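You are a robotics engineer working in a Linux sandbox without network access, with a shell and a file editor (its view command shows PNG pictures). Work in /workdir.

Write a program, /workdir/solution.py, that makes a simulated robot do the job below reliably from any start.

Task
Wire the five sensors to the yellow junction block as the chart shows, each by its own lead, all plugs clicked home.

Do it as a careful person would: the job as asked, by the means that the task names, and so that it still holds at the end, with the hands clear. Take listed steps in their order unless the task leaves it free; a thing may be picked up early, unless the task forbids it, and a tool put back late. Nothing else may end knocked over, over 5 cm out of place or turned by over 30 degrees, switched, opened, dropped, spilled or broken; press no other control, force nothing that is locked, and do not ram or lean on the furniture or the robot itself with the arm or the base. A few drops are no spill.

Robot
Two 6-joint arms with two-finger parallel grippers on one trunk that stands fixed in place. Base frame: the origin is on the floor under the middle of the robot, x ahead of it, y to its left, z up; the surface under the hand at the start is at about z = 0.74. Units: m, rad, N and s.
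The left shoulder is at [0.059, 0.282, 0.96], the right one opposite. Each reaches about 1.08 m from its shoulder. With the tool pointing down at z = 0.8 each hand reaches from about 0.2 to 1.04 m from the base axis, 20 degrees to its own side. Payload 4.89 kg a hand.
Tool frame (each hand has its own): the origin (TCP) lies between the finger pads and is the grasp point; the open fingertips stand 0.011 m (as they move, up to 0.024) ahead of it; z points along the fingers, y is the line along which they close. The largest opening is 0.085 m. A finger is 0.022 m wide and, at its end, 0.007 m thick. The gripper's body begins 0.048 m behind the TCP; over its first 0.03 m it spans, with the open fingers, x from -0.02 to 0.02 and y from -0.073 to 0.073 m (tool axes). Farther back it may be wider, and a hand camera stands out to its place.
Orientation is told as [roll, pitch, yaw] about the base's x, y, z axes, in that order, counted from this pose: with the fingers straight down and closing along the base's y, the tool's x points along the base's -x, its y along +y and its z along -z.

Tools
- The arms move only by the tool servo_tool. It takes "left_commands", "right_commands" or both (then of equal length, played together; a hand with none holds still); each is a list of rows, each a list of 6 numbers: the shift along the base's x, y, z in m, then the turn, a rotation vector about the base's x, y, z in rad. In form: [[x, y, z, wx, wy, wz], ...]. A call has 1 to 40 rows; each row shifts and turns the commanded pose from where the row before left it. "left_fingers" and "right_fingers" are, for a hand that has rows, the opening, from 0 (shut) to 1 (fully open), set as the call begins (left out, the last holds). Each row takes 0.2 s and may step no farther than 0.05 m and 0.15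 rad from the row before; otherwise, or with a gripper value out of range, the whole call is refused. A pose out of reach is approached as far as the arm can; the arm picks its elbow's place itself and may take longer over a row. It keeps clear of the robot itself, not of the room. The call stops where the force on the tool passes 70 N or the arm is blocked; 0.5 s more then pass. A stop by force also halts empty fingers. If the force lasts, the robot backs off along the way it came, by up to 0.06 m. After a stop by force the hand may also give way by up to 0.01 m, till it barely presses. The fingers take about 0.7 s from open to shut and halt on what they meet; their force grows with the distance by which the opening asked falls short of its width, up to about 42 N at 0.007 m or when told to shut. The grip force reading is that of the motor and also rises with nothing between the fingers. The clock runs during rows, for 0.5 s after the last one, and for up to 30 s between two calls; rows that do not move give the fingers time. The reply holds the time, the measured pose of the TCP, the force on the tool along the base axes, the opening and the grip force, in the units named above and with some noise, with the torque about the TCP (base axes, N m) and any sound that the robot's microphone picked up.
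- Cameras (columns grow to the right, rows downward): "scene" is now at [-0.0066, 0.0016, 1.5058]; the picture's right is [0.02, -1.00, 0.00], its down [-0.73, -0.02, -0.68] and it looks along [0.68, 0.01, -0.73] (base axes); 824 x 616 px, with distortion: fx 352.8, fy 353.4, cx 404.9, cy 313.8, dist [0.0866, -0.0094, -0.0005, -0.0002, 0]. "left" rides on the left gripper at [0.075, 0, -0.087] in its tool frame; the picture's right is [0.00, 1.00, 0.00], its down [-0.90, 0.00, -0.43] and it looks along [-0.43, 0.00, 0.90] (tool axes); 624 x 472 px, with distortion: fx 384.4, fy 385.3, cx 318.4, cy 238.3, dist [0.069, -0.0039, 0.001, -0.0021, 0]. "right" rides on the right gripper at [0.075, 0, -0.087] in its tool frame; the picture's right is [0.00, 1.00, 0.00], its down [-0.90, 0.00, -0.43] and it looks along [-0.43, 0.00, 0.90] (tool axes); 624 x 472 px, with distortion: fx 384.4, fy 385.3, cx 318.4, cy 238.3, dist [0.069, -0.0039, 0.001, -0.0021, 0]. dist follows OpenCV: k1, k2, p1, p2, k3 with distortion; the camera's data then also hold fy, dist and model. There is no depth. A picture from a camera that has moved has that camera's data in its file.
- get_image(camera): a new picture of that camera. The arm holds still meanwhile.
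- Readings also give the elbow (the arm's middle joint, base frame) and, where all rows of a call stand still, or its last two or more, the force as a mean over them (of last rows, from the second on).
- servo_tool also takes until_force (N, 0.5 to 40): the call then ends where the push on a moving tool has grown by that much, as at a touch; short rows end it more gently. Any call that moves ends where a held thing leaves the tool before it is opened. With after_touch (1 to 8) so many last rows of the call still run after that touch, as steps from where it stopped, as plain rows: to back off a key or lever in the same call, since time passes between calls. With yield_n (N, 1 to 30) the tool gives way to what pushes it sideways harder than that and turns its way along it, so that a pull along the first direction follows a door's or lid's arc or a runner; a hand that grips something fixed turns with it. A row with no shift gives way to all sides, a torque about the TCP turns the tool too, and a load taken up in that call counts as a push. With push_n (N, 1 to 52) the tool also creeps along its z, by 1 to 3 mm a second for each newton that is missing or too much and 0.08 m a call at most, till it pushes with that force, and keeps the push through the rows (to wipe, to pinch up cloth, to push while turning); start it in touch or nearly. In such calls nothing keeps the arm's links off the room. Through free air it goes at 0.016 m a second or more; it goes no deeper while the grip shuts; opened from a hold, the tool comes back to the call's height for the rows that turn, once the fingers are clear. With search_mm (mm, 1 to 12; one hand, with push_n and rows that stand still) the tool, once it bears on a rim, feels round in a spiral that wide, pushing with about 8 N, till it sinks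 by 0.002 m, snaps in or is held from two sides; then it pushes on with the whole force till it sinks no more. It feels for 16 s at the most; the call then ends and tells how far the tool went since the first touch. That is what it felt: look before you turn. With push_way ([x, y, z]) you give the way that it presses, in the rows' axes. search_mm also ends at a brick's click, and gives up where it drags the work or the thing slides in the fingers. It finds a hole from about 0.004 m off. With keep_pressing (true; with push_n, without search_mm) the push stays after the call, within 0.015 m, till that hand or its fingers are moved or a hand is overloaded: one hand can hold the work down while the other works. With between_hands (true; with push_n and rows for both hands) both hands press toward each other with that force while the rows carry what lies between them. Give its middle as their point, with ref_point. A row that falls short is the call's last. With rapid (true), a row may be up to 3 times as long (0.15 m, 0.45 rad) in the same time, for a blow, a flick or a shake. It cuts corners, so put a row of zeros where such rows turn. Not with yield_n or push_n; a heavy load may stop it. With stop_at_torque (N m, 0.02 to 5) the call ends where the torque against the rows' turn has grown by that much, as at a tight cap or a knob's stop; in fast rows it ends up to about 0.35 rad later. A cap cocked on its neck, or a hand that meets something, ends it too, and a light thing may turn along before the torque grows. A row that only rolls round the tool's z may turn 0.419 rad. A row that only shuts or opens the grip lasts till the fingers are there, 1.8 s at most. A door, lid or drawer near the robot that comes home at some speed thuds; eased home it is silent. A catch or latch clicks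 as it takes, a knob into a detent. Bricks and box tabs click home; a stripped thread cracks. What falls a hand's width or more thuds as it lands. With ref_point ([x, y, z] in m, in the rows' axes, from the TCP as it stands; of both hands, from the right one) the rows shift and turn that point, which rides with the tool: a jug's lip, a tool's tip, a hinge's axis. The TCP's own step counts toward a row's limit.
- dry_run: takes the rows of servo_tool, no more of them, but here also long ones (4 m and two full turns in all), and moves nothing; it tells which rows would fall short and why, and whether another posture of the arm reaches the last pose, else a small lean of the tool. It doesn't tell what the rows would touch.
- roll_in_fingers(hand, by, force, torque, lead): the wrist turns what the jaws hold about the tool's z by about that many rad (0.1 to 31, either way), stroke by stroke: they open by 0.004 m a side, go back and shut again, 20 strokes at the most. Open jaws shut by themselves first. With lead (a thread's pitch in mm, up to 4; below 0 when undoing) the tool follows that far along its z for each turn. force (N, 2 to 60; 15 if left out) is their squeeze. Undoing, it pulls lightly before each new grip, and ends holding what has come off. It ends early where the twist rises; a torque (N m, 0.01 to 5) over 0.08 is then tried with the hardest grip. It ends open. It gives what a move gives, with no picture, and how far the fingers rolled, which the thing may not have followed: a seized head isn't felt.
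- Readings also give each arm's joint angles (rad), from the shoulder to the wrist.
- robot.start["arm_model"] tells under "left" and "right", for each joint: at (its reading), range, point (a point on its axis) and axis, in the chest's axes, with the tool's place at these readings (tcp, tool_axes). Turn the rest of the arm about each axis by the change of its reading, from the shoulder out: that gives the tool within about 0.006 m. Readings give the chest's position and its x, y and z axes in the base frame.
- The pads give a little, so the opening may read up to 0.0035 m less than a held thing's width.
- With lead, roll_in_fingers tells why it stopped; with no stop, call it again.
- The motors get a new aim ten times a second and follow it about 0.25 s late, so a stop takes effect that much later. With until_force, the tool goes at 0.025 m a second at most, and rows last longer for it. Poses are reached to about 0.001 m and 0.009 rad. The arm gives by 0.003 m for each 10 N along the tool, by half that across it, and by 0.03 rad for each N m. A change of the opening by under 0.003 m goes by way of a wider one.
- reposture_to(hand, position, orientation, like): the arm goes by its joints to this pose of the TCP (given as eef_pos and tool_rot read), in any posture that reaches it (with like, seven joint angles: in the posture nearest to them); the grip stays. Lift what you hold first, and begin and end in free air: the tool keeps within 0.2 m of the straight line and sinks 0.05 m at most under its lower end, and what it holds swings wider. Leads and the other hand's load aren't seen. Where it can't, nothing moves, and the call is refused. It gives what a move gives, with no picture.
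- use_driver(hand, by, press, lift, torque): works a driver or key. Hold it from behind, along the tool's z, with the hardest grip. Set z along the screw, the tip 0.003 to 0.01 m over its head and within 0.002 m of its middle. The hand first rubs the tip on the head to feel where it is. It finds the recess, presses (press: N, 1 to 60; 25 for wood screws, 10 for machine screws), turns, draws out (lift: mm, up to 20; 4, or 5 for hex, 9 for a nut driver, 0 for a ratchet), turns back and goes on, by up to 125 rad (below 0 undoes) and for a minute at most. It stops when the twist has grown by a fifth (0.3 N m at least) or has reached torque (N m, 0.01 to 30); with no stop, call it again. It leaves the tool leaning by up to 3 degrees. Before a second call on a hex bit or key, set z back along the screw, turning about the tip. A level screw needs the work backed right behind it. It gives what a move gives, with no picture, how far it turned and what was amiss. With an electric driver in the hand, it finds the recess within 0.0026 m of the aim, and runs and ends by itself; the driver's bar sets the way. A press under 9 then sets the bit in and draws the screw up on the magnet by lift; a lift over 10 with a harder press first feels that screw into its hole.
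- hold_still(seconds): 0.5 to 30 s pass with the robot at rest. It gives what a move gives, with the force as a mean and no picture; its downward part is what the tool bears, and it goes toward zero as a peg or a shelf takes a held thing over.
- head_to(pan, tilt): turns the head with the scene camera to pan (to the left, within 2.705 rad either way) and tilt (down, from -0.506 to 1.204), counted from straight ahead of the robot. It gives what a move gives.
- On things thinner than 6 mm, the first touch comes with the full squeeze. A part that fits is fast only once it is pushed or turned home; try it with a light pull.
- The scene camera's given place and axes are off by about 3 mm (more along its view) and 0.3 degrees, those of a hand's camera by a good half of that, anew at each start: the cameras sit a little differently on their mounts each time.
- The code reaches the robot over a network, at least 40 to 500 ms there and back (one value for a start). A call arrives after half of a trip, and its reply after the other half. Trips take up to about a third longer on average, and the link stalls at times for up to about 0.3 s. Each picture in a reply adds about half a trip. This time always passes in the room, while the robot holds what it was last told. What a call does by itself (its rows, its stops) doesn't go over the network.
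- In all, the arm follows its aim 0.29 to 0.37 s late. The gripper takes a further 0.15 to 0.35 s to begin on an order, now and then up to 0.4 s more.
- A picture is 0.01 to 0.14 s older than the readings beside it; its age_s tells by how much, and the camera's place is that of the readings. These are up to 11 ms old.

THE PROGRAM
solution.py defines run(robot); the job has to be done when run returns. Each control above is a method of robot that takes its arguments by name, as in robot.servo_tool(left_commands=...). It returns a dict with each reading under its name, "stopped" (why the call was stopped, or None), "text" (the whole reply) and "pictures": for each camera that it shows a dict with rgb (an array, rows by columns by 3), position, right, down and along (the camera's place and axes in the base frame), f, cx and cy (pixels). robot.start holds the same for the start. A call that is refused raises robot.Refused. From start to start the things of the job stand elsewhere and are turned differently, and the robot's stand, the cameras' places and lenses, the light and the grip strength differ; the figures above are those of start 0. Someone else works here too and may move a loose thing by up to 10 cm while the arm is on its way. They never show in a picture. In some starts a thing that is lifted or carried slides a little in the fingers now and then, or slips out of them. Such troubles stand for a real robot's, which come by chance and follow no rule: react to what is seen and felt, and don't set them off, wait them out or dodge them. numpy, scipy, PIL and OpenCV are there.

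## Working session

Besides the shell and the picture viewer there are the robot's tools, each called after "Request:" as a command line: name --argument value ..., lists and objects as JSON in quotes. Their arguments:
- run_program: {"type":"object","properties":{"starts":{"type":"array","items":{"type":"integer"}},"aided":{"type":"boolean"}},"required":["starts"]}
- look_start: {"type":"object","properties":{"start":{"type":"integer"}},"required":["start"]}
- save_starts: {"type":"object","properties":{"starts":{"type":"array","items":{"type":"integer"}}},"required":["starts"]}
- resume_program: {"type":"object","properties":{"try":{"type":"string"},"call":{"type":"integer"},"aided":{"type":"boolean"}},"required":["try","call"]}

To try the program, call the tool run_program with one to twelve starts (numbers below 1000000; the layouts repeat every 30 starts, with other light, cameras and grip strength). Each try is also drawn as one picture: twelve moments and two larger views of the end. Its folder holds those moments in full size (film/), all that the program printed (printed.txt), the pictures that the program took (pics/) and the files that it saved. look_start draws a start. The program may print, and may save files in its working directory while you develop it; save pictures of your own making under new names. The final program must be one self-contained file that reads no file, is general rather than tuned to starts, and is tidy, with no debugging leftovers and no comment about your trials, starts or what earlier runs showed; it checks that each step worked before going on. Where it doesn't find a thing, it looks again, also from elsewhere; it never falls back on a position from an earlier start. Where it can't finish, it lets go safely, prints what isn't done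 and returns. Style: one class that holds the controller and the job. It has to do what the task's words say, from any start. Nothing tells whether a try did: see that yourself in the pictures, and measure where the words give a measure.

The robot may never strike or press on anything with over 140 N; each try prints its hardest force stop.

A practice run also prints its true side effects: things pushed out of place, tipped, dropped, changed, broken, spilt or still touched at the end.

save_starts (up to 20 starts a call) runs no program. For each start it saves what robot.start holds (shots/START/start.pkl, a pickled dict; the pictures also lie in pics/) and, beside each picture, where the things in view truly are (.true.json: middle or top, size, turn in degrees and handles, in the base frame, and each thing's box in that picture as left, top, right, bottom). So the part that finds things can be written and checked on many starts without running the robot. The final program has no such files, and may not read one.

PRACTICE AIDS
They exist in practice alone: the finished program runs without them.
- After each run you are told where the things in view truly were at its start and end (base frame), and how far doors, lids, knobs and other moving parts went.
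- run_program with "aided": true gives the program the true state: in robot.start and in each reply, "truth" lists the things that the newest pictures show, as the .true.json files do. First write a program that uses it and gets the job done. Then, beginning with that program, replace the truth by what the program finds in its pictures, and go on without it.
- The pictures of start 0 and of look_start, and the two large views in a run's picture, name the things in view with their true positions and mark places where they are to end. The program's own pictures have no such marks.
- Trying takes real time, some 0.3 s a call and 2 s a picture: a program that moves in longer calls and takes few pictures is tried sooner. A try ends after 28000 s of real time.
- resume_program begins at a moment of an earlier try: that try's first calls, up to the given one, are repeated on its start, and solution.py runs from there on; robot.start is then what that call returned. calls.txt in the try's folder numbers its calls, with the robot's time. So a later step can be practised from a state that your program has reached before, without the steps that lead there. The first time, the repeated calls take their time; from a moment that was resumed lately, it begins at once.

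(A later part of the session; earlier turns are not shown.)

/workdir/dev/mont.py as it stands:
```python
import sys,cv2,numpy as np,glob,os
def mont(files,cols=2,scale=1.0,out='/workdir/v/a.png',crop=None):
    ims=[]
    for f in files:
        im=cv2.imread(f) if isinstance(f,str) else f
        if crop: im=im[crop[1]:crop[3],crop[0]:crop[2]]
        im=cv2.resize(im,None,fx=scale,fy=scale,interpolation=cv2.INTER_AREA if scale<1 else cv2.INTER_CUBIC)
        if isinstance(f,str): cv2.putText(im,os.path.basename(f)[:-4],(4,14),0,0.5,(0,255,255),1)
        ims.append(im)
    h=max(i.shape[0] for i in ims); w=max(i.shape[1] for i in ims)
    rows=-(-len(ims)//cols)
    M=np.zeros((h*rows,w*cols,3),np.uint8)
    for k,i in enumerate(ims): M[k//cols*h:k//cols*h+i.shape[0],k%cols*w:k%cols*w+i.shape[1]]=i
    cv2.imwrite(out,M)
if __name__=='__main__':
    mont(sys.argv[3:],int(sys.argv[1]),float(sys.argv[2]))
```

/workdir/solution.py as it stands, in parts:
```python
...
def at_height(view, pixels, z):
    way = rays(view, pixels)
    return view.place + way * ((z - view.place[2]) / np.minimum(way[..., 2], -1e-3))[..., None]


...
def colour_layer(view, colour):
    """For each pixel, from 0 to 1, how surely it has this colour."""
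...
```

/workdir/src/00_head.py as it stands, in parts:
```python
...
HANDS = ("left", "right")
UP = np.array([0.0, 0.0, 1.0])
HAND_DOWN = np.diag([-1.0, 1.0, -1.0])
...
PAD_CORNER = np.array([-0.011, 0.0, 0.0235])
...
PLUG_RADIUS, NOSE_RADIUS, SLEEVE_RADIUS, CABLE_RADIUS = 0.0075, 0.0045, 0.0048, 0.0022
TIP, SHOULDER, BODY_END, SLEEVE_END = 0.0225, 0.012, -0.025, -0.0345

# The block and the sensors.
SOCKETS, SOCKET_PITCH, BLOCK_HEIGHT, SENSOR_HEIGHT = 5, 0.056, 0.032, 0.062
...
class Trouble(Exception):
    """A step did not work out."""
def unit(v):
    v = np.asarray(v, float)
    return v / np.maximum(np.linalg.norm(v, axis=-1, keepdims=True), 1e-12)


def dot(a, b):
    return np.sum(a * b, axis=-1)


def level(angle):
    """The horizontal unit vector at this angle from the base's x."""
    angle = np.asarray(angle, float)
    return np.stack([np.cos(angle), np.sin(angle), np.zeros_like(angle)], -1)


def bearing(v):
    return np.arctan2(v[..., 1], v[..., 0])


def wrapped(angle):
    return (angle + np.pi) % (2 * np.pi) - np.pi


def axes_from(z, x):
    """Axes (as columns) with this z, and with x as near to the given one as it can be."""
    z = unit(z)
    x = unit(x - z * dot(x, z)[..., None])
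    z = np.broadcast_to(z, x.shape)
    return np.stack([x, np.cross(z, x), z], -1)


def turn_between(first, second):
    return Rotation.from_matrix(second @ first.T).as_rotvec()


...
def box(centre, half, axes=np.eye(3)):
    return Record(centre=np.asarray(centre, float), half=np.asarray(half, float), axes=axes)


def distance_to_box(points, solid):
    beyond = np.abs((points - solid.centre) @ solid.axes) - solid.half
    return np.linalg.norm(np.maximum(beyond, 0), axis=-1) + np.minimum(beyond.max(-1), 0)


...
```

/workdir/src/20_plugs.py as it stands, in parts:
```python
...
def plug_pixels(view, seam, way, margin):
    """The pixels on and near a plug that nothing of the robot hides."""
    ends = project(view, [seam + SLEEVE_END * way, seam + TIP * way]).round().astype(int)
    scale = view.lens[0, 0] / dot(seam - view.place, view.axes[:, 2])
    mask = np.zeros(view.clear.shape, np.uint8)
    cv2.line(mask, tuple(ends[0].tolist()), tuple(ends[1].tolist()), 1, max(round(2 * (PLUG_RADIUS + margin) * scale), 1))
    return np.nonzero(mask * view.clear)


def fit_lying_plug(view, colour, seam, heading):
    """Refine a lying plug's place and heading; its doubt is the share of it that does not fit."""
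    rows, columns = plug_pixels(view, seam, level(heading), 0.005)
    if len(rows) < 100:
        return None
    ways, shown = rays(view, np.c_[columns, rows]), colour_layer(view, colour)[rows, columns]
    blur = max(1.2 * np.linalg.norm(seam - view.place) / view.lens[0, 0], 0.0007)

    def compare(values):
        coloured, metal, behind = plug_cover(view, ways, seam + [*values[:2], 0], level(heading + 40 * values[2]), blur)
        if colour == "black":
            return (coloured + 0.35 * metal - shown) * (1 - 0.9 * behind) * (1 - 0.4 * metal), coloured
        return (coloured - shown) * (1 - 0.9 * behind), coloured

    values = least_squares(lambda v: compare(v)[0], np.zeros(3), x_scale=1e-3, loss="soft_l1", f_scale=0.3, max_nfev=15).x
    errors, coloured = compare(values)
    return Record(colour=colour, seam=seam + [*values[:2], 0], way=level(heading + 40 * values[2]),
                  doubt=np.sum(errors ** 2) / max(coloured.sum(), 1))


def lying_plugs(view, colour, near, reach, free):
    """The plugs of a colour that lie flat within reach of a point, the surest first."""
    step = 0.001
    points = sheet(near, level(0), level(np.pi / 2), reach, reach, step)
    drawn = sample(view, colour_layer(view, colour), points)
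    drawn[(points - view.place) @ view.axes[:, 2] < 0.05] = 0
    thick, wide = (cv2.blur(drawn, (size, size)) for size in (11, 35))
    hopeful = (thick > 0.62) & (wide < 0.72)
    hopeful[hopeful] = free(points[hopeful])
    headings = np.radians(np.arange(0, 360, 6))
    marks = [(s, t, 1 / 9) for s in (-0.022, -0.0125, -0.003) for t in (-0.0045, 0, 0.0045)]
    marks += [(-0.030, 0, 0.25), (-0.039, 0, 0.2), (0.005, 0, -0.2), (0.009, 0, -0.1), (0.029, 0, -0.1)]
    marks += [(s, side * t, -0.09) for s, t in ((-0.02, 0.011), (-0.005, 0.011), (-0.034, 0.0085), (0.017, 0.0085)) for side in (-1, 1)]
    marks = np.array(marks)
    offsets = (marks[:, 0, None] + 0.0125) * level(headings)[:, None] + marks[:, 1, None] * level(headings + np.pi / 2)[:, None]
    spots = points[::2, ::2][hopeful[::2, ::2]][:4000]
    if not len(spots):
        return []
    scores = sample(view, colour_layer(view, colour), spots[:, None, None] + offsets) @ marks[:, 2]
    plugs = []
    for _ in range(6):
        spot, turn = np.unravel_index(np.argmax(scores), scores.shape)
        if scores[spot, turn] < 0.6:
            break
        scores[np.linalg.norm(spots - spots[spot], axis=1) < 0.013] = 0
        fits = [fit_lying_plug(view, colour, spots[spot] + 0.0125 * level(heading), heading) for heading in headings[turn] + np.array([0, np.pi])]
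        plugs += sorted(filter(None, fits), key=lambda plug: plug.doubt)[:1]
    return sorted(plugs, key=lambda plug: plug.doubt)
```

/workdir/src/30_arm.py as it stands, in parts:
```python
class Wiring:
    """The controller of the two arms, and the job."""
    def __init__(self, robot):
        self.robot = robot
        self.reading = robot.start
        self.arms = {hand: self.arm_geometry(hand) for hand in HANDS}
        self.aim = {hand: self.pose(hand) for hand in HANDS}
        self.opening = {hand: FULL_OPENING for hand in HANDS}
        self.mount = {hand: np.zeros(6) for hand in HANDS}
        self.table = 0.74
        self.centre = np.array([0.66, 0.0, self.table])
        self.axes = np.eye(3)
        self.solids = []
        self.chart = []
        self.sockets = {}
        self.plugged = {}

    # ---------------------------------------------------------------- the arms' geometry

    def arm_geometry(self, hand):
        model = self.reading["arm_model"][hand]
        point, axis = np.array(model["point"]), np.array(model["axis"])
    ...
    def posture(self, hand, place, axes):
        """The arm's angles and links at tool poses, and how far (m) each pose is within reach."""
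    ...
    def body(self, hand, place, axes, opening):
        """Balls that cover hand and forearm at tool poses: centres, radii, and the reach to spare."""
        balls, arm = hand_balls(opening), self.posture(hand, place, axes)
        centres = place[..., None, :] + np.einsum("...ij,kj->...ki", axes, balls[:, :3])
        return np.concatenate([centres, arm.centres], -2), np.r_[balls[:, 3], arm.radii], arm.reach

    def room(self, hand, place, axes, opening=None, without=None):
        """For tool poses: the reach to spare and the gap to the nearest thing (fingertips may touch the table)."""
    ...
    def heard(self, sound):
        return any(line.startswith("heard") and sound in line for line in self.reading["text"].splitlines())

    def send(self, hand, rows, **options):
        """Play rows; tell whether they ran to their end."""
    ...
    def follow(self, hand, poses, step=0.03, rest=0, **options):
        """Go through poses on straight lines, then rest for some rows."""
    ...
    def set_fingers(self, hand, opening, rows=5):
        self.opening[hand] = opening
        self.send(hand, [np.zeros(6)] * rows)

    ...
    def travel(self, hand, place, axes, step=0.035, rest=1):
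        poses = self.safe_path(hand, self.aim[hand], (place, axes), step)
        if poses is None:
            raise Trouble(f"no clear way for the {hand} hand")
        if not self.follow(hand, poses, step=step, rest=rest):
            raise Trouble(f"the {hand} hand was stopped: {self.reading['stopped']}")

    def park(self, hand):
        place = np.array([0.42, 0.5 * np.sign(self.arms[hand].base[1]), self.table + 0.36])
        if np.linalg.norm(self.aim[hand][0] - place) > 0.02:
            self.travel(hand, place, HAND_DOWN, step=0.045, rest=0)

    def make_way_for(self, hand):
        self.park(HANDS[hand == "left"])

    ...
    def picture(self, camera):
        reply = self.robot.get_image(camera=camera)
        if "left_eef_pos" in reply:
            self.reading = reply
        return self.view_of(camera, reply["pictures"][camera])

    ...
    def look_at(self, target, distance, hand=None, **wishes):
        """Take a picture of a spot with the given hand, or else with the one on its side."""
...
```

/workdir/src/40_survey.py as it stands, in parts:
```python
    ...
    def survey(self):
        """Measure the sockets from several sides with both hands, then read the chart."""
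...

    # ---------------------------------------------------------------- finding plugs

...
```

View /workdir/v/a.png

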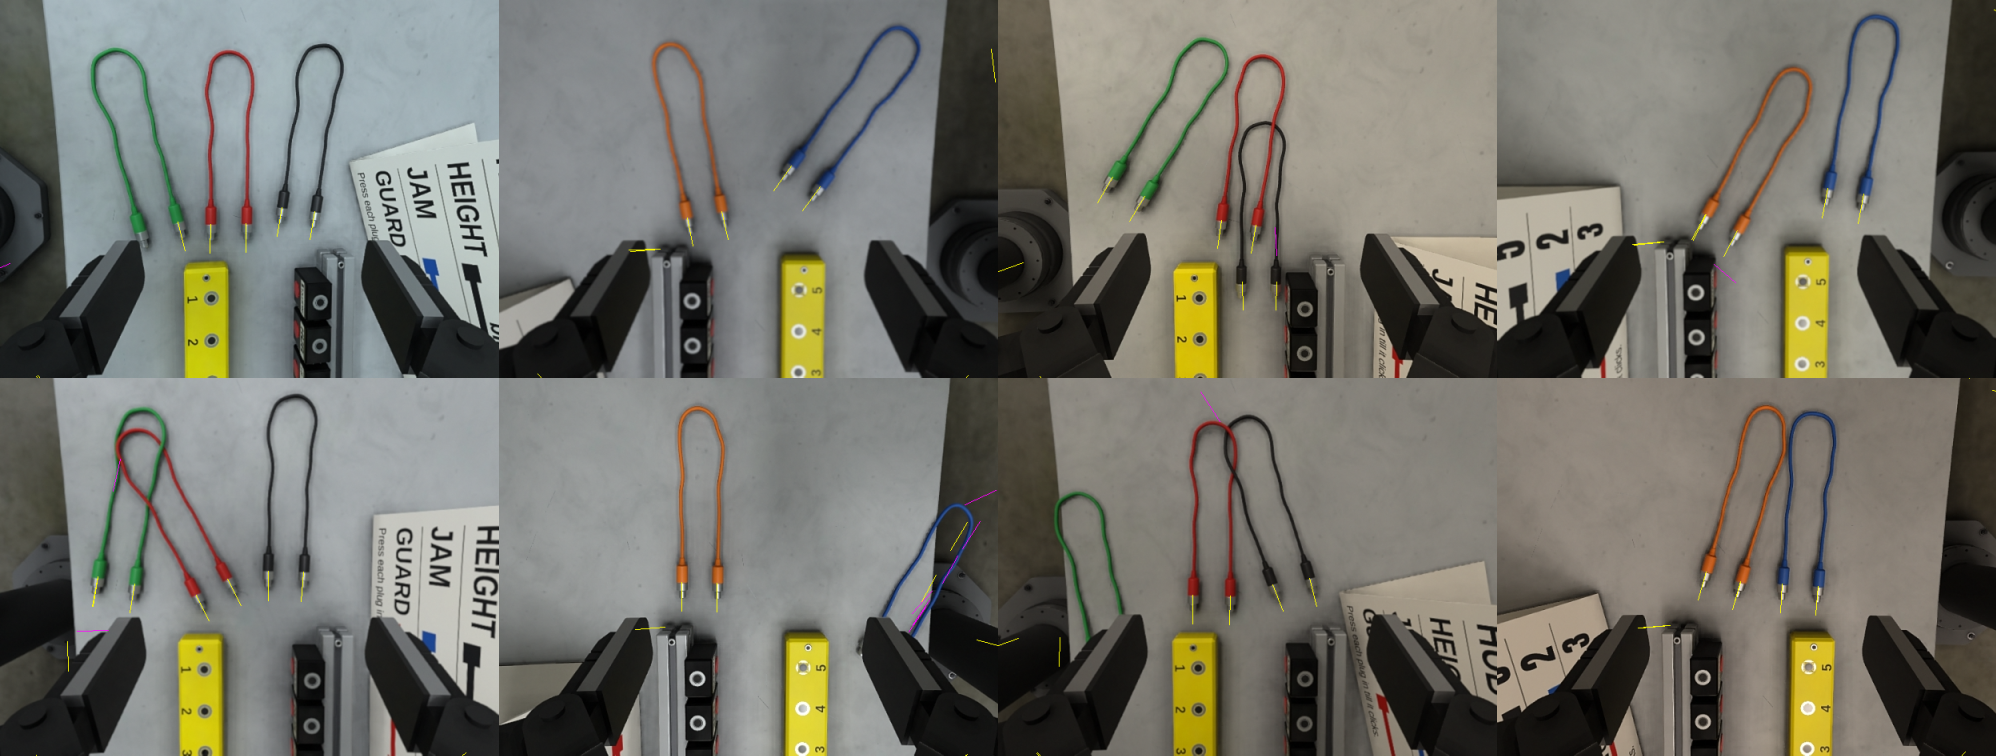

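```bash
cd /workdir; python - <<'EOF'
s=open('src/20_plugs.py').read()
s=s.replace('''    """The pixels on and near a plug that nothing of the robot hides."""''','''    """The pixels on and near a plug that nothing of the robot hides, and their share of all."""''')
s=s.replace('''    mask = np.zeros(view.clear.shape, np.uint8)
    cv2.line(mask, tuple(ends[0].tolist()), tuple(ends[1].tolist()), 1, max(round(2 * (PLUG_RADIUS + margin) * scale), 1))
    return np.nonzero(mask * view.clear)
''','''    width = int(np.clip(2 * (PLUG_RADIUS + margin) * scale, 1, 200))
    mask = cv2.line(np.zeros(view.clear.shape, np.uint8), tuple(ends[0].tolist()), tuple(ends[1].tolist()), 1, width)
    rows, columns = np.nonzero(mask * view.clear)
    return rows, columns, len(rows) / (width * np.linalg.norm(ends[1] - ends[0]) + np.pi * width ** 2 / 4)
''')
s=s.replace('''    rows, columns = plug_pixels(view, seam, level(heading), 0.005)
    if len(rows) < 100:
''','''    rows, columns, share = plug_pixels(view, seam, level(heading), 0.005)
    if len(rows) < 100 or share < 0.8:
''')
s=s.replace('''        plugs += sorted(filter(None, fits), key=lambda plug: plug.doubt)[:1]
    return sorted(plugs, key=lambda plug: plug.doubt)
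''','''        plugs += filter(None, fits)
    return distinct(plug for plug in plugs if plug.doubt < (0.2 if colour == "black" else 0.3))


def middle_of(plug):
    return plug.seam + BODY_END / 2 * plug.way


def distinct(plugs):
    """The plugs by their doubt, each only once."""
    kept = []
    for plug in sorted(plugs, key=lambda plug: plug.doubt):
        if all(np.linalg.norm(middle_of(plug) - middle_of(other)) > 0.013 for other in kept):
            kept.append(plug)
    return kept


def lead_points(view, colour, z):
    """Where the thin things of a colour lie, if they lie at this height: points, and the number of each one's piece."""
    mask = (colour_layer(view, colour) > 0.35).astype(np.uint8)
    size = int(0.024 * view.lens[0, 0] / (view.place[2] - z)) | 1
    broad = cv2.morphologyEx(np.maximum(mask, view.clear < 0.5), cv2.MORPH_OPEN, np.ones((size, size), np.uint8))
    _, labels, stats, _ = cv2.connectedComponentsWithStats(mask * (1 - cv2.dilate(broad, np.ones((7, 7), np.uint8))))
    rows, columns = np.nonzero((labels > 0) & (stats[labels, 4] > 25))
    if not len(rows):
        return np.zeros((0, 3)), rows
    return at_height(view, np.c_[columns, rows], z), labels[rows, columns]
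''')
s=s.replace("scores[np.linalg.norm(spots - spots[spot], axis=1) < 0.013] = 0","scores[np.linalg.norm(spots - spots[spot], axis=1) < 0.014] = 0")
s=s.replace("    for _ in range(6):\n        spot, turn","    for _ in range(8):\n        spot, turn")
open('src/20_plugs.py','w').write(s)
s=open('src/40_survey.py').read()
s=s[:s.index("    # ---------------------------------------------------------------- finding plugs")].rstrip()+"\n"
open('src/40_survey.py','w').write(s)
s=open('src/30_arm.py').read()
s=s.replace("        self.plugged = {}\n","        self.plugged = {}\n        self.lying = {}\n        self.clutter = {}\n        self.buried = set()\n        self.held = None\n")
open('src/30_arm.py','w').write(s)
s=open('src/00_head.py').read()
s=s.replace("# The block and the sensors.","""# Handling: the opening round a plug, and how high a plug is held when the other one just touches the table.
PLUG_OPENING, HANGING_HEIGHT = 0.028, 0.305

# The block and the sensors.""")
open('src/00_head.py','w').write(s)
EOF
cat > src/50_find.py <<'EOF'

    # ---------------------------------------------------------------- finding the leads

    def on_open_table(self, points, view):
        """Which points are on the table, and neither in nor behind the block, the sensors or the chart."""
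        local = (points - self.centre) @ self.axes
        free = (local[:, 0] > -0.215) & (local[:, 0] < 0.55) & (np.abs(local[:, 1]) < 0.75)
        toward = unit(view.place - points)
        for solid, ahead in itertools.product(self.solids + self.chart[:1], (0, 0.015, 0.03, 0.05, 0.075)):
            free &= distance_to_box(points + ahead * toward, solid) > 0.002
        return free

    def plugs_in(self, view, colour, near, reach):
        near = np.r_[near[:2], self.table + PLUG_RADIUS]
        return lying_plugs(view, colour, near, reach, lambda points: self.on_open_table(points, view))

    def cable_in(self, view, colour):
        points, pieces = lead_points(view, colour, self.table + CABLE_RADIUS)
        keep = self.on_open_table(points, view)
        return points[keep], pieces[keep]

    def note_leads(self, view, colours, near, reach=0.33):
        """Note where a view shows these leads and their plugs, and whether something lies across them."""
        for colour in colours:
            plugs = self.plugs_in(view, colour, near, reach)[:2]
            if not plugs:
                continue
            points, pieces = self.cable_in(view, colour)
            self.lying[colour], self.clutter[colour] = plugs, points
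            self.buried.add(colour)
            if len(plugs) == 2 and len(points):
                ends = pieces[cKDTree(points).query([middle_of(plug) for plug in plugs])[1]]
                if ends[0] == ends[1]:
                    self.buried.discard(colour)
                    self.clutter[colour] = points[pieces == ends[0]]

    def look_over(self, spot, colours, distance=0.46, hand=None, downward=None):
        """Look down on a part of the table, with the fingers toward the block."""
        if downward is None:
            downward = -np.sign(dot(spot - self.centre, self.axes[:, 1])) * np.pi / 2
        view = self.look_at(np.r_[spot[:2], self.table], distance, hand, downward=downward, raised=0.2)
        self.note_leads(view, colours, spot)
        return view

    def search_for(self, colour, guesses):
        """Look for the loose plugs of a lead: first where they should be, then all over the table."""
        self.lying.pop(colour, None)
        spots = [(guess, 0.34) for guess in guesses] + [(guess, 0.48) for guess in guesses]
        others = [self.local(*offset) for offset in ((-0.1, 0.02), (0.03, 0.3), (0.03, -0.3), (0.07, -0.02), (0.2, 0.3), (0.2, -0.3),
                                                     (-0.06, 0.5), (-0.06, -0.5), (0.22, 0.02))]
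        spots += [(spot, 0.44) for spot in sorted(others, key=lambda spot: np.linalg.norm(spot - guesses[0]) if guesses else 0)]
        for spot, distance in spots:
            try:
                self.look_over(spot, [colour], distance)
            except Trouble:
                continue
            if colour in self.lying:
                return self.lying[colour]
        raise Trouble(f"no loose {colour} plug is to be seen")
EOF
cat > src/60_grasp.py <<'EOF'

    # ---------------------------------------------------------------- picking a plug up

    def grasp_pose(self, plug, slant):
        """The tool pose that has the corners of the pads just over the table, on both sides of a plug's body."""
        axes = axes_from(np.cos(slant) * plug.way - np.sin(slant) * UP, UP)
        along = -0.0115 + 0.0031 * (1 / np.tan(slant) - np.tan(slant))
        corner = np.r_[(plug.seam + along * plug.way)[:2], self.table + 0.0012]
        return corner - axes @ PAD_CORNER, axes

    @staticmethod
    def in_hand(plug, place, axes):
        return Record(colour=plug.colour, seam=(plug.seam - place) @ axes, way=plug.way @ axes)

    def upright_pose(self, held, seam, toward):
        """The tool pose that has a held plug tip down with its seam at a point, the hand leaning toward a bearing."""
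        axes = axes_from(-UP, level(toward)) @ axes_from(held.way, np.array([1.0, 0, 0])).T
        return seam - axes @ held.seam, axes

    def insertion_plan(self, hand, held, key, wish):
        """The cost and the bearing of the best way for a hand to put a held plug into a socket."""
        toward = np.radians(np.arange(0, 360, 7.5))
        place, axes = self.upright_pose(held, self.sockets[key] + SHOULDER * UP, toward)
        reach, gap = self.room(hand, place, axes, PLUG_OPENING, without=key)
        for lift in (0.05, 0.16):
            reach = np.minimum(reach, self.posture(hand, place + lift * UP, axes).reach)
        cost = np.abs(wrapped(toward - wish)) + 60 * np.maximum(0.016 - gap, 0) + 20 * np.maximum(0.04 - reach, 0)
        cost[(reach < 0.008) | (gap < 0.002)] = np.inf
        return cost.min(), toward[cost.argmin()]

    def finger_room(self, plug, others):
        """How far the nearest foreign cable or plug is from where the fingers go down."""
        if not len(others):
            return 0.02
        frame = axes_from(UP, plug.way)
        return min(distance_to_box(others, box(plug.seam - 0.012 * plug.way, [0.011, PLUG_OPENING / 2 + 0.006, 0.05], frame)).min(), 0.02)

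    def grasp_plans(self, plugs, key, wishes):
        """The ways to take one of these plugs to a socket, the best first."""
        plans = []
        for plug, hand, slant in itertools.product(plugs, HANDS, np.radians([30, 35, 40, 45, 50, 55, 60, 67])):
            place, axes = self.grasp_pose(plug, slant)
            other, before = HANDS[hand == "left"], self.aim.copy()
            self.aim[other] = self.parking_pose(other)
            reach, gap = self.room(hand, np.array([place, place - 0.06 * axes[:, 2], place + 0.1 * UP]), np.array([axes] * 3), PLUG_OPENING)
            cost, toward = self.insertion_plan(hand, self.in_hand(plug, place, axes), key, wishes[hand])
            self.aim = before
            if reach.min() < 0.006 or gap.min() < 0.001 or cost == np.inf:
                continue
            others = [points for colour, points in self.clutter.items() if colour != plug.colour]
            others += [[middle_of(twin) + along * twin.way for along in (-0.02, 0, 0.02, 0.035)] for twin in plugs if twin is not plug]
            cost += 2 * abs(slant - 0.63) + 60 * max(0.012 - gap.min(), 0) + 20 * max(0.04 - reach.min(), 0) + 3 * plug.doubt
            cost += 150 * max(0.004 - self.finger_room(plug, np.concatenate(others) if others else []), 0)
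            cost += 0.5 * abs(self.posture(hand, place, axes).angles[2]) + 1.5 * abs(place[1] - self.arms[hand].base[1])
            plans.append(Record(cost=cost, plug=plug, hand=hand, slant=slant, toward=toward))
        return sorted(plans, key=lambda plan: plan.cost)

    def settle(self, hand, place, axes, tolerance=0.0004):
        """Correct the aim till the tool is measured at a pose."""
        for _ in range(3):
            now, now_axes = self.pose(hand)
            shift, turn = place - now, turn_between(now_axes, axes)
            if np.linalg.norm(shift) < tolerance and np.linalg.norm(turn) < 0.006:
                return
            if np.linalg.norm(shift) > 0.015 or np.linalg.norm(turn) > 0.1:
                raise Trouble(f"the {hand} hand does not get to its pose")
            self.send(hand, [np.r_[shift, turn], np.zeros(6)])

    def pick(self, plan):
        """Look at the plug again from close by, and grip it."""
        hand, plug = plan.hand, plan.plug
        self.make_way_for(hand)
        for _ in range(3):
            place, axes = self.grasp_pose(plug, plan.slant)
            self.opening[hand] = PLUG_OPENING + 0.012
            self.travel(hand, place - 0.06 * axes[:, 2], axes, rest=2)
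            view = self.picture(hand)
            seen = self.plugs_in(view, plug.colour, plug.seam, 0.06)
            if not seen:
                raise Trouble(f"the {plug.colour} plug is not where it was")
            last, plug = plug, min(seen, key=lambda other: np.linalg.norm(other.seam - plug.seam))
            log("  close", plug.colour, (plug.seam - last.seam).round(4), round(dot(plug.way, last.way), 4), round(plug.doubt, 2))
            if np.linalg.norm(plug.seam - last.seam) < 0.012 and dot(plug.way, last.way) > 0.97:
                break
            raise Trouble(f"the {plug.colour} plug has moved")
        place, axes = self.grasp_pose(plug, plan.slant)
        self.opening[hand] = PLUG_OPENING
        above = place - 0.008 * axes[:, 2] + 0.004 * UP
        self.follow(hand, [(above, axes)], step=0.012, rest=2)
        self.settle(hand, above, axes, 0.0008)
        self.shift(hand, place - above, step=0.003, until_force=6, rest=1)
        log("  down", (self.pose(hand)[0] - place).round(4), self.force(hand), self.reading["stopped"])
        self.set_fingers(hand, 0.0, rows=6)
        self.held = self.in_hand(plug, *self.pose(hand))
        self.held.hand, self.held.seam[1], self.held.way[1] = hand, 0, 0
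        self.held.way = unit(self.held.way)
        log("  grip", self.reading[hand + "_width"], self.reading[hand + "_finger_force"], self.force(hand), self.held)
        if not self.holding():
            self.let_go()
            raise Trouble(f"the {plug.colour} plug was not gripped well")
        self.shift(hand, 0.03 * UP, step=0.012, rest=1)
        self.check_hold()

    def holding(self):
        return 0.0125 < self.reading[self.held.hand + "_width"] < 0.0168

    def check_hold(self):
        view = self.picture(self.held.hand)
        note_held(self, view)
        if not self.holding():
            raise Trouble(f"the {self.held.colour} plug has slipped out")

    def let_go(self):
        """Open the fingers a little and draw back along them."""
        hand, self.held = self.held.hand, None
        self.set_fingers(hand, PLUG_OPENING, rows=4)
        self.shift(hand, -0.05 * self.aim[hand][1][:, 2] + 0.012 * UP, step=0.012)
EOF
cat > src/70_insert.py <<'EOF'

    # ---------------------------------------------------------------- carrying and plugging in

    def carry(self, seam, toward, step=0.03, rest=0):
        """Take the held plug, tip down, to a point."""
        self.travel(self.held.hand, *self.upright_pose(self.held, seam, toward), step=step, rest=rest)
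        if not self.holding():
            raise Trouble(f"the {self.held.colour} plug has slipped out")

    def held_seam(self):
        place, axes = self.pose(self.held.hand)
        return place + axes @ self.held.seam

    def landing(self, colour, port, hand):
        """A free spot before the block for the lead's other plug, and the side of the port that it is on."""
        port_left = dot(self.sockets[port] - self.centre, self.axes[:, 1])
        others = np.concatenate([np.full((1, 3), 9.0)] + [points for other, points in self.clutter.items() if other != colour])
        options = []
        for side, ahead in itertools.product((1, -1), (-0.11, -0.095, -0.125)):
            strip = box(self.local(ahead, port_left + side * 0.19), [0.001, 0.075, 0.1], self.axes)
            merit = min(distance_to_box(others, strip).min(), 0.06) + 0.01 * (side * self.arms[hand].base[1] < 0) - 0.2 * abs(ahead + 0.11)
            options.append((merit, side, ahead))
        _, side, ahead = max(options)
        return self.local(ahead, port_left + side * 0.25), side

    def lay_out(self, spot, key, toward):
        """Lift the whole lead, set its other plug down on a spot, and pay the cable out toward a socket."""
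        hand, offset = self.held.hand, 0.045 * level(toward)
        start = self.held_seam()
        high = self.table + HANGING_HEIGHT + 0.1
        self.shift(hand, 0.1 * UP)
        over = start - 0.05 * (self.aim[hand][1] @ self.held.way)
        self.carry(np.r_[over[:2], high], toward)
        corner = over + self.axes[:, 0] * dot(spot - over, self.axes[:, 0])
        for point in (corner, spot):
            self.carry(np.r_[(point + offset)[:2], high], toward, step=0.022)
        socket = self.sockets[key]
        front = socket + self.axes[:, 0] * dot(spot - socket, self.axes[:, 0])
        way = unit((front - spot) * [1, 1, 0])
        steps = [(spot + offset, HANGING_HEIGHT), (spot + offset + 0.06 * way, HANGING_HEIGHT - 0.035),
                 (front + offset - 0.04 * way, 0.16), (socket, 0.125)]
        poses = [self.upright_pose(self.held, np.r_[point[:2], self.table + height], toward) for point, height in steps]
        self.follow(hand, poses[:1], step=0.015, rest=3)
        self.follow(hand, poses[1:], step=0.015)

    def lift_across(self, tied, key, toward):
        """Take the second plug of a lead up over the first, and from there over to its socket."""
        hand, anchor, socket = self.held.hand, self.sockets[tied], self.sockets[key]
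        start = self.held_seam()
        self.shift(hand, 0.09 * UP + 0.25 * (anchor - start) * [1, 1, 0], step=0.02)
        self.carry(anchor + 0.25 * (start - anchor) * [1, 1, 0] + 0.2 * UP, toward, step=0.022)
        self.carry(anchor + 0.55 * (socket - anchor) + 0.17 * UP, toward, step=0.02)
        self.carry(socket + 0.085 * UP, toward, step=0.02)

    def depth_in(self, key):
        """How deep the tip of the held plug is under a socket's face."""
        return self.sockets[key][2] - self.held_seam()[2] + TIP

    def plug_in(self, key, toward):
        """Push the held plug into a socket till it clicks, try it with a light pull, and let go."""
        hand, socket = self.held.hand, self.sockets[key]
        self.carry(socket + (TIP + 0.02) * UP, toward, step=0.015, rest=1)
        self.check_hold()
        pose = self.upright_pose(self.held, socket + (TIP + 0.004) * UP, toward)
        self.follow(hand, [pose], step=0.008, rest=2)
        self.settle(hand, *pose)
        self.shift(hand, -0.016 * UP, step=0.001, until_force=6)
        log("  touch", round(self.depth_in(key), 4), self.force(hand), (self.held_seam() - socket)[:2].round(4))
        if self.depth_in(key) > 0.0015:
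            self.shift(hand, -0.022 * UP, step=0.001, until_force=22)
        else:
            tip = self.aim[hand][1] @ (self.held.seam + TIP * self.held.way)
            self.send(hand, [np.zeros(6)] * 5, push_n=25, search_mm=6, push_way=[0, 0, -1], ref_point=tip.tolist())
        clicked = self.heard("snap")
        log("  push", clicked, round(self.depth_in(key), 4), self.force(hand), (self.held_seam() - socket)[:2].round(4))
        self.unload(hand)
        depth = self.depth_in(key)
        fast = not self.shift(hand, 0.008 * UP, step=0.001, until_force=4)
        log("  pull", fast, round(depth, 4), round(self.depth_in(key), 4), self.force(hand))
        if not (fast and (clicked or depth > 0.0085)):
            self.shift(hand, 0.025 * UP, step=0.003)
            raise Trouble(f"the {self.held.colour} plug did not click home")
        self.unload(hand)
        self.plugged[key] = self.held.colour
        self.let_go()

    def unload(self, hand):
        """Give way till the tool bears hardly any force."""
        for _ in range(3):
            force = self.force(hand)
            if np.linalg.norm(force) < 2:
                return
            self.send(hand, [np.r_[np.clip(0.00022 * force, -0.006, 0.006), 0, 0, 0], np.zeros(6)])

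    # ---------------------------------------------------------------- the job

    def connect_first(self, colour, port):
        plugs = self.lying.get(colour) or self.search_for(colour, [])
        front = bearing(-self.axes[:, 0])
        landings = {hand: self.landing(colour, port, hand) for hand in HANDS}
        plans = self.grasp_plans(plugs, port, {hand: front + 0.5 * side for hand, (_, side) in landings.items()})
        if not plans:
            raise Trouble(f"no {colour} plug can be gripped")
        plan = plans[0]
        log("first", colour, plan, landings[plan.hand])
        self.pick(plan)
        spot, side = landings[plan.hand]
        self.lay_out(spot, port, plan.toward)
        self.plug_in(port, plan.toward)
        return spot - 0.04 * side * self.axes[:, 1]

    def connect_second(self, colour, port, sensor, guess):
        plugs = self.search_for(colour, [guess])
        front = bearing(-self.axes[:, 0])
        plans = self.grasp_plans(plugs[:1], sensor, {"left": front - 0.5, "right": front + 0.5})
        if not plans:
            raise Trouble(f"no {colour} plug can be gripped")
        plan = plans[0]
        log("second", colour, plan, "rel", ((plan.plug.seam - self.sockets[port]) @ self.axes).round(3))
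        self.pick(plan)
        self.lift_across(port, sensor, plan.toward)
        self.plug_in(sensor, plan.toward)

    def do_job(self):
        wiring = self.survey()
        log(wiring)
        while wiring:
            for side in (1, -1):
                if not self.lying or any(dot(self.lying[c][0].seam - self.centre, self.axes[:, 1]) * side > 0 for c in wiring if c in self.lying) or len(wiring) == 5:
                    self.look_over(self.local(0.04, side * 0.28), wiring)
            colour = min(wiring, key=lambda c: (c in self.buried or c not in self.lying, self.lying[c][0].seam[0] if c in self.lying else 9))
            log("buried", self.buried, {c: len(p) for c, p in self.lying.items()})
            sensor, port = wiring.pop(colour)
            guess = self.connect_first(colour, port)
            self.connect_second(colour, port, sensor, guess)
            self.clutter.pop(colour, None)
        self.look_at(self.local(0.06, 0, 0.06), 0.4, "left", downward=1.57)
        for hand in HANDS:
            self.park(hand)


def run(robot):
    Wiring(robot).do_job()
EOF
python - <<'EOF'
s=open('/workdir/src/30_arm.py').read()
old=s[s.index("    def park(self, hand):"):s.index("    def make_way_for")]
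s=s.replace(old,'''    def parking_pose(self, hand):
        return np.array([0.42, 0.5 * np.sign(self.arms[hand].base[1]), self.table + 0.36]), HAND_DOWN

    def park(self, hand):
        if np.linalg.norm(self.aim[hand][0] - self.parking_pose(hand)[0]) > 0.02:
            self.travel(hand, *self.parking_pose(hand), step=0.045, rest=0)

''')
open('/workdir/src/30_arm.py','w').write(s)
EOF
cat > dev/hooks.py <<'EOF'


# ---- dev hooks
import pickle, traceback, time as _time
np.set_printoptions(suppress=True, linewidth=250, precision=4)
_W = [None]; _calls = [0]; _held = []
def log(*a):
    t = _W[0].reading.get("time", 0) if _W[0] else 0
    with open("log.txt", "a") as f: print("%6.1f c%d" % (t, _calls[0]), *a, file=f)
def _truth(w, colour):
    T = w.reading.get("truth") or []
    if isinstance(T, dict): T = T.get("things", [])
    return [t for t in T if t["name"] == colour + " plug"]
def note_held(w, view):
    h = w.held
    v = Record(**{k: x for k, x in vars(view).items() if k not in ("image", "layers")}); v.clear = v.clear.astype(bool)
    _held.append(dict(view=v, held=Record(**vars(h)), pose=w.pose(h.hand), truth=_truth(w, h.colour), call=_calls[0], width=w.reading[h.hand + "_width"]))
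    pickle.dump(_held, open("held.pkl", "wb"))
class _Counted:
    def __init__(s, r): s._r = r; s.start = r.start; s.Refused = r.Refused
    def __getattr__(s, n):
        f = getattr(s._r, n)
        def g(**k):
            _calls[0] += 1
            r = f(**k)
            extra = [l for l in r.get("text", "").splitlines() if l.startswith("heard") or "short by" in l]
            if (r.get("stopped") and "until_force" not in k) or extra: log("   !", r.get("stopped"), extra)
            return r
        return g
def run(robot):
    w = Wiring(_Counted(robot)); _W[0] = w
    try:
        w.do_job()
    except Exception:
        log(traceback.format_exc()); print(traceback.format_exc()[-300:])
    pickle.dump({k: x for k, x in vars(w).items() if k not in ("robot", "reading")}, open("state.pkl", "wb"))
    print("plugged", len(w.plugged), "t", w.reading.get("time"))
EOF
cat > build.sh <<'EOF'
#!/bin/bash
cd /workdir; cat src/*.py dev/hooks.py > solution.py; python -m py_compile solution.py && wc -l solution.py
EOF
chmod +x build.sh; ./build.sh
```

```text
1177 solution.py
```

Request:
run_program --starts '[0,5]' --aided true

```text
start 0: the program ran to its end; ended at 50 s after 19 calls; force stops 0; side effects: none; picture: runs/010_start0/film.png
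truly, at the start (base frame, m): green lead middle [0.666, 0.263, 0.743]; green plug middle [0.606, 0.153, 0.747], turned 155.0 degrees; green plug middle [0.65, 0.133, 0.747], turned -24.0 degrees; orange lead middle [0.733, -0.331, 0.743]; orange plug middle [0.723, -0.202, 0.747], turned -6.0 degrees; orange plug middle [0.771, -0.208, 0.747], turned -6.0 degrees; black lead middle [0.933, 0.364, 0.743]; black plug middle [0.868, 0.254, 0.747], turned 160.0 degrees; black plug middle [0.913, 0.237, 0.747], turned -20.0 degrees; blue lead middle [0.574, -0.32, 0.743]; blue plug middle [0.626, -0.202, 0.747], turned -35.0 degrees; blue plug middle [0.666, -0.23, 0.747], turned -34.0 degrees; red lead middle [0.769, 0.327, 0.743]; red plug middle [0.691, 0.225, 0.747], turned 153.0 degrees; red plug middle [0.734, 0.203, 0.747], turned -27.0 degrees
truly, at the end (base frame, m): green lead middle [0.666, 0.263, 0.743]; green plug middle [0.606, 0.153, 0.747], turned 155.0 degrees; green plug middle [0.65, 0.133, 0.747], turned -24.0 degrees; orange lead middle [0.733, -0.331, 0.743]; orange plug middle [0.723, -0.202, 0.747], turned -6.0 degrees; orange plug middle [0.771, -0.208, 0.747], turned -6.0 degrees; black lead middle [0.933, 0.364, 0.743]; black plug middle [0.868, 0.254, 0.747], turned 160.0 degrees; black plug middle [0.913, 0.237, 0.747], turned -20.0 degrees; blue lead middle [0.574, -0.32, 0.743]; blue plug middle [0.626, -0.202, 0.747], turned -35.0 degrees; blue plug middle [0.666, -0.23, 0.747], turned -34.0 degrees; red lead middle [0.769, 0.327, 0.743]; red plug middle [0.691, 0.225, 0.747], turned 153.0 degrees; red plug middle [0.734, 0.203, 0.747], turned -27.0 degrees
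, line 862, in look_over
    view = self.look_at(np.r_[spot[:2], self.table], distance, hand, downward=downward, raised=0.2)
  File "solution.py", line 681, in look_at
    hand = HANDS[target[1] < 0]
           ~~~~~^^^^^^^^^^^^^^^
TypeError: tuple indices must be integers or slices, not numpy.bool

plugged 0 t 50.3

start 5: the program ran to its end; ended at 56 s after 19 calls; force stops 0; side effects: none; picture: runs/010_start5/film.png
truly, at the start (base frame, m): green lead middle [0.672, 0.23, 0.743]; green plug middle [0.676, 0.102, 0.747], turned -168.0 degrees; green plug middle [0.723, 0.112, 0.747], turned 13.0 degrees; orange lead middle [0.916, -0.437, 0.743]; orange plug middle [0.87, -0.317, 0.747], turned 11.0 degrees; orange plug middle [0.917, -0.308, 0.747], turned 11.0 degrees; black lead middle [0.906, 0.249, 0.743]; black plug middle [0.864, 0.128, 0.747], turned 171.0 degrees; black plug middle [0.912, 0.121, 0.747], turned -8.0 degrees; blue lead middle [0.679, -0.466, 0.743]; blue plug middle [0.732, -0.349, 0.747], turned -35.0 degrees; blue plug middle [0.772, -0.377, 0.747], turned 145.0 degrees; red lead middle [0.793, 0.234, 0.743]; red plug middle [0.766, 0.108, 0.747], turned 179.0 degrees; red plug middle [0.814, 0.107, 0.747], turned -1.0 degrees
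truly, at the end (base frame, m): green lead middle [0.672, 0.23, 0.743]; green plug middle [0.676, 0.102, 0.747], turned -168.0 degrees; green plug middle [0.723, 0.112, 0.747], turned 13.0 degrees; orange lead middle [0.916, -0.437, 0.743]; orange plug middle [0.87, -0.317, 0.747], turned 11.0 degrees; orange plug middle [0.917, -0.308, 0.747], turned 11.0 degrees; black lead middle [0.906, 0.249, 0.743]; black plug middle [0.864, 0.128, 0.747], turned 171.0 degrees; black plug middle [0.912, 0.121, 0.747], turned -8.0 degrees; blue lead middle [0.679, -0.466, 0.743]; blue plug middle [0.732, -0.349, 0.747], turned -35.0 degrees; blue plug middle [0.772, -0.377, 0.747], turned 145.0 degrees; red lead middle [0.793, 0.234, 0.743]; red plug middle [0.766, 0.108, 0.747], turned 179.0 degrees; red plug middle [0.814, 0.107, 0.747], turned -1.0 degrees
, line 862, in look_over
    view = self.look_at(np.r_[spot[:2], self.table], distance, hand, downward=downward, raised=0.2)
  File "solution.py", line 681, in look_at
    hand = HANDS[target[1] < 0]
           ~~~~~^^^^^^^^^^^^^^^
TypeError: tuple indices must be integers or slices, not numpy.bool

plugged 0 t 55.5
```

```bash
cd /workdir; sed -i 's/HANDS\[target\[1\] < 0\]/HANDS[int(target[1] < 0)]/' src/30_arm.py; ./build.sh; cat runs/010_start5/log.txt | cut -c1-250 | head
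```

```text
1177 solution.py
  43.0 c16 sockets [ 0.7657 -0.0996  0.7734 -0.0025  0.8998 -0.0998  0.8036 -0.0018] [ 1.3 -0.4 -0.1  5.4 -1.  -1.5 -1.  -1.2 -1.2 -2.1 -0.2 -0.8] 55 1.1385857622876756
  55.5 c19 pairing (np.float32(4.447903), (0, 1, 2, 3, 4)) 0.51432514
  55.5 c19 pairing (np.float32(4.2993093), (3, 0, 4, 1, 2)) 0.2243762
  55.5 c19 {'green': (('sensor', 0), ('port', 3)), 'orange': (('sensor', 1), ('port', 0)), 'black': (('sensor', 2), ('port', 4)), 'blue': (('sensor', 3), ('port', 1)), 'red': (('sensor', 4), ('port', 2))}
  55.5 c19 Traceback (most recent call last):
  File "solution.py", line 1173, in run
    w.do_job()
    ~~~~~~~~^^
  File "solution.py", line 1127, in do_job
    self.look_over(self.local(0.04, side * 0.28), wiring)
```

Request:
run_program --starts '[0]' --aided true

```text
start 0: the program ran to its end; ended at 213 s after 89 calls; force stops 0; side effects: none; picture: runs/011_start0/film.png
truly, at the start (base frame, m): green lead middle [0.666, 0.263, 0.743]; green plug middle [0.606, 0.153, 0.747], turned 155.0 degrees; green plug middle [0.65, 0.133, 0.747], turned -24.0 degrees; orange lead middle [0.733, -0.331, 0.743]; orange plug middle [0.723, -0.202, 0.747], turned -6.0 degrees; orange plug middle [0.771, -0.208, 0.747], turned -6.0 degrees; black lead middle [0.933, 0.364, 0.743]; black plug middle [0.868, 0.254, 0.747], turned 160.0 degrees; black plug middle [0.913, 0.237, 0.747], turned -20.0 degrees; blue lead middle [0.574, -0.32, 0.743]; blue plug middle [0.626, -0.202, 0.747], turned -35.0 degrees; blue plug middle [0.666, -0.23, 0.747], turned -34.0 degrees; red lead middle [0.769, 0.327, 0.743]; red plug middle [0.691, 0.225, 0.747], turned 153.0 degrees; red plug middle [0.734, 0.203, 0.747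], turned -27.0 degrees
truly, at the end (base frame, m): green lead middle [0.666, 0.263, 0.743]; green plug middle [0.606, 0.153, 0.747], turned 155.0 degrees; green plug middle [0.65, 0.133, 0.747], turned -24.0 degrees; orange lead middle [0.733, -0.331, 0.743]; orange plug middle [0.723, -0.202, 0.747], turned -6.0 degrees; orange plug middle [0.771, -0.208, 0.747], turned -6.0 degrees; black lead middle [0.933, 0.364, 0.743]; black plug middle [0.868, 0.254, 0.747], turned 160.0 degrees; black plug middle [0.913, 0.237, 0.747], turned -20.0 degrees; blue lead middle [0.806, -0.003, 0.808]; blue plug middle [0.851, -0.055, 0.819], turned -167.0 degrees; blue plug middle [0.716, 0.056, 0.789], turned -29.0 degrees; red lead middle [0.769, 0.327, 0.743]; red plug middle [0.691, 0.225, 0.747], turned 153.0 degrees; red plug middle [0.734, 0.203, 0.747], turned -27.0 degrees
_job
    guess = self.connect_first(colour, port)
  File "solution.py", line 1103, in connect_first
    self.pick(plan)
    ~~~~~~~~~^^^^^^
  File "solution.py", line 960, in pick
    raise Trouble(f"the {plug.colour} plug is not where it was")
<run_path>.Trouble: the black plug is not where it was

plugged 2 t 212.7
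```

```bash
cd /workdir; cat runs/011_start0/log.txt | cut -c1-330 | head -50; python dev/mont.py 4 0.75 $(ls runs/011_start0/pics/*.png | tail -n 12)
```

```text
  38.9 c16 sockets [ 0.7157  0.0001  0.7735 -0.0003  0.8497 -0.      0.8037 -0.0012] [-1.7 -2.2  3.6 -0.7  1.2 -0.2 -0.1  2.7 -0.6 -2.4 -0.7 -0.5] 54 1.5027449144381535
  50.4 c19 pairing (np.float32(4.3663955), (0, 1, 2, 3, 4)) 0.5026758
  50.4 c19 pairing (np.float32(4.2376957), (3, 0, 4, 1, 2)) 0.21146917
  50.4 c19 {'green': (('sensor', 0), ('port', 3)), 'orange': (('sensor', 1), ('port', 0)), 'black': (('sensor', 2), ('port', 4)), 'blue': (('sensor', 3), ('port', 1)), 'red': (('sensor', 4), ('port', 2))}
  68.0 c24 buried {'red', 'black'} {'green': 2, 'black': 2, 'red': 1, 'orange': 2, 'blue': 2}
  68.0 c24 first blue namespace(cost=np.float64(3.4181271054340936), plug=namespace(colour='blue', seam=array([ 0.6693, -0.2241,  0.749 ]), way=array([0.5646, 0.8253, 0.    ]), doubt=np.float64(0.04847979516126868)), hand='right', slant=np.float64(0.6108652381980153), toward=np.float64(2.6179938779914944)) (array([ 0.5907, -0.19
  84.5 c27   close blue [-0.0018 -0.0014  0.    ] 1.0 0.05
  93.1 c32   down [0.0002 0.0005 0.0005] [-0.6  0.  -0.3] None
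  95.6 c33   grip 0.0147 41.9 [ 0.5  0.4 -0.1] namespace(colour='blue', seam=array([-0.0014,  0.    ,  0.0274]), way=array([0.571 , 0.    , 0.8209]), hand='right')
 124.7 c48   touch 0.0011 [-0.4  0.   0.3] [ 0.0011 -0.0005]
 124.7 c49    ! stopped in row 5 (right hand): it sank and bears again, or is held from two sides; the commanded pose is now the measured one ['heard: snap']
 129.0 c49   push True 0.0119 [-0.8  0.   1.2] [-0.0003  0.0003]
 130.4 c50   pull True 0.0119 0.0118 [-0.4 -1.  -1.5]
 139.7 c54 second blue namespace(cost=np.float64(1.1246699352371425), plug=namespace(colour='blue', seam=array([ 0.5861, -0.1788,  0.749 ]), way=array([-0.4338, -0.901 ,  0.    ]), doubt=np.float64(0.04635490595423255)), hand='right', slant=np.float64(0.6108652381980153), toward=np.float64(3.6651914291880923)) rel [-0.13  -0.235
 143.4 c56   close blue [0.0001 0.0002 0.    ] 1.0 0.07
 151.4 c61   down [-0.0011 -0.0005 -0.0004] [0.  0.1 0.6] None
 153.7 c62   grip 0.0145 41.0 [0.  0.1 0.2] namespace(colour='blue', seam=array([-0.0007,  0.    ,  0.0264]), way=array([0.5752, 0.    , 0.818 ]), hand='right')
 174.5 c75   touch 0.0059 [ 0.3  0.1 -0.1] [-0.0001 -0.0004]
 174.5 c76    ! stopped in row 22 (right hand): the force on the tool changed by as much as was asked; the commanded pose now lies on the row's line, as far along as the tool got ['heard: snap']
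 179.6 c76   push True 0.0117 [-2.4 -0.3  3.2] [ 0.0002 -0.0001]
 183.2 c79   pull True 0.0116 0.0116 [-0.5  0.1 -1.1]
 205.2 c87 buried {'red', 'blue'} {'green': 2, 'black': 2, 'red': 1, 'orange': 2, 'blue': 2}
 205.2 c87 first black namespace(cost=np.float64(0.8131287835918324), plug=namespace(colour='black', seam=array([ 0.4825, -0.4234,  0.749 ]), way=array([-0.9997, -0.0236,  0.    ]), doubt=np.float64(0.1282243468219469)), hand='right', slant=np.float64(0.6108652381980153), toward=np.float64(2.6179938779914944)) (array([ 0.6056, -
 212.7 c89 Traceback (most recent call last):
  File "solution.py", line 1173, in run
    w.do_job()
    ~~~~~~~~^^
  File "solution.py", line 1131, in do_job
    guess = self.connect_first(colour, port)
  File "solution.py", line 1103, in connect_first
    self.pick(plan)
    ~~~~~~~~~^^^^^^
  File "solution.py", line 960, in pick
    raise Trouble(f"the {plug.colour} plug is not where it was")
<run_path>.Trouble: the black plug is not where it was
```

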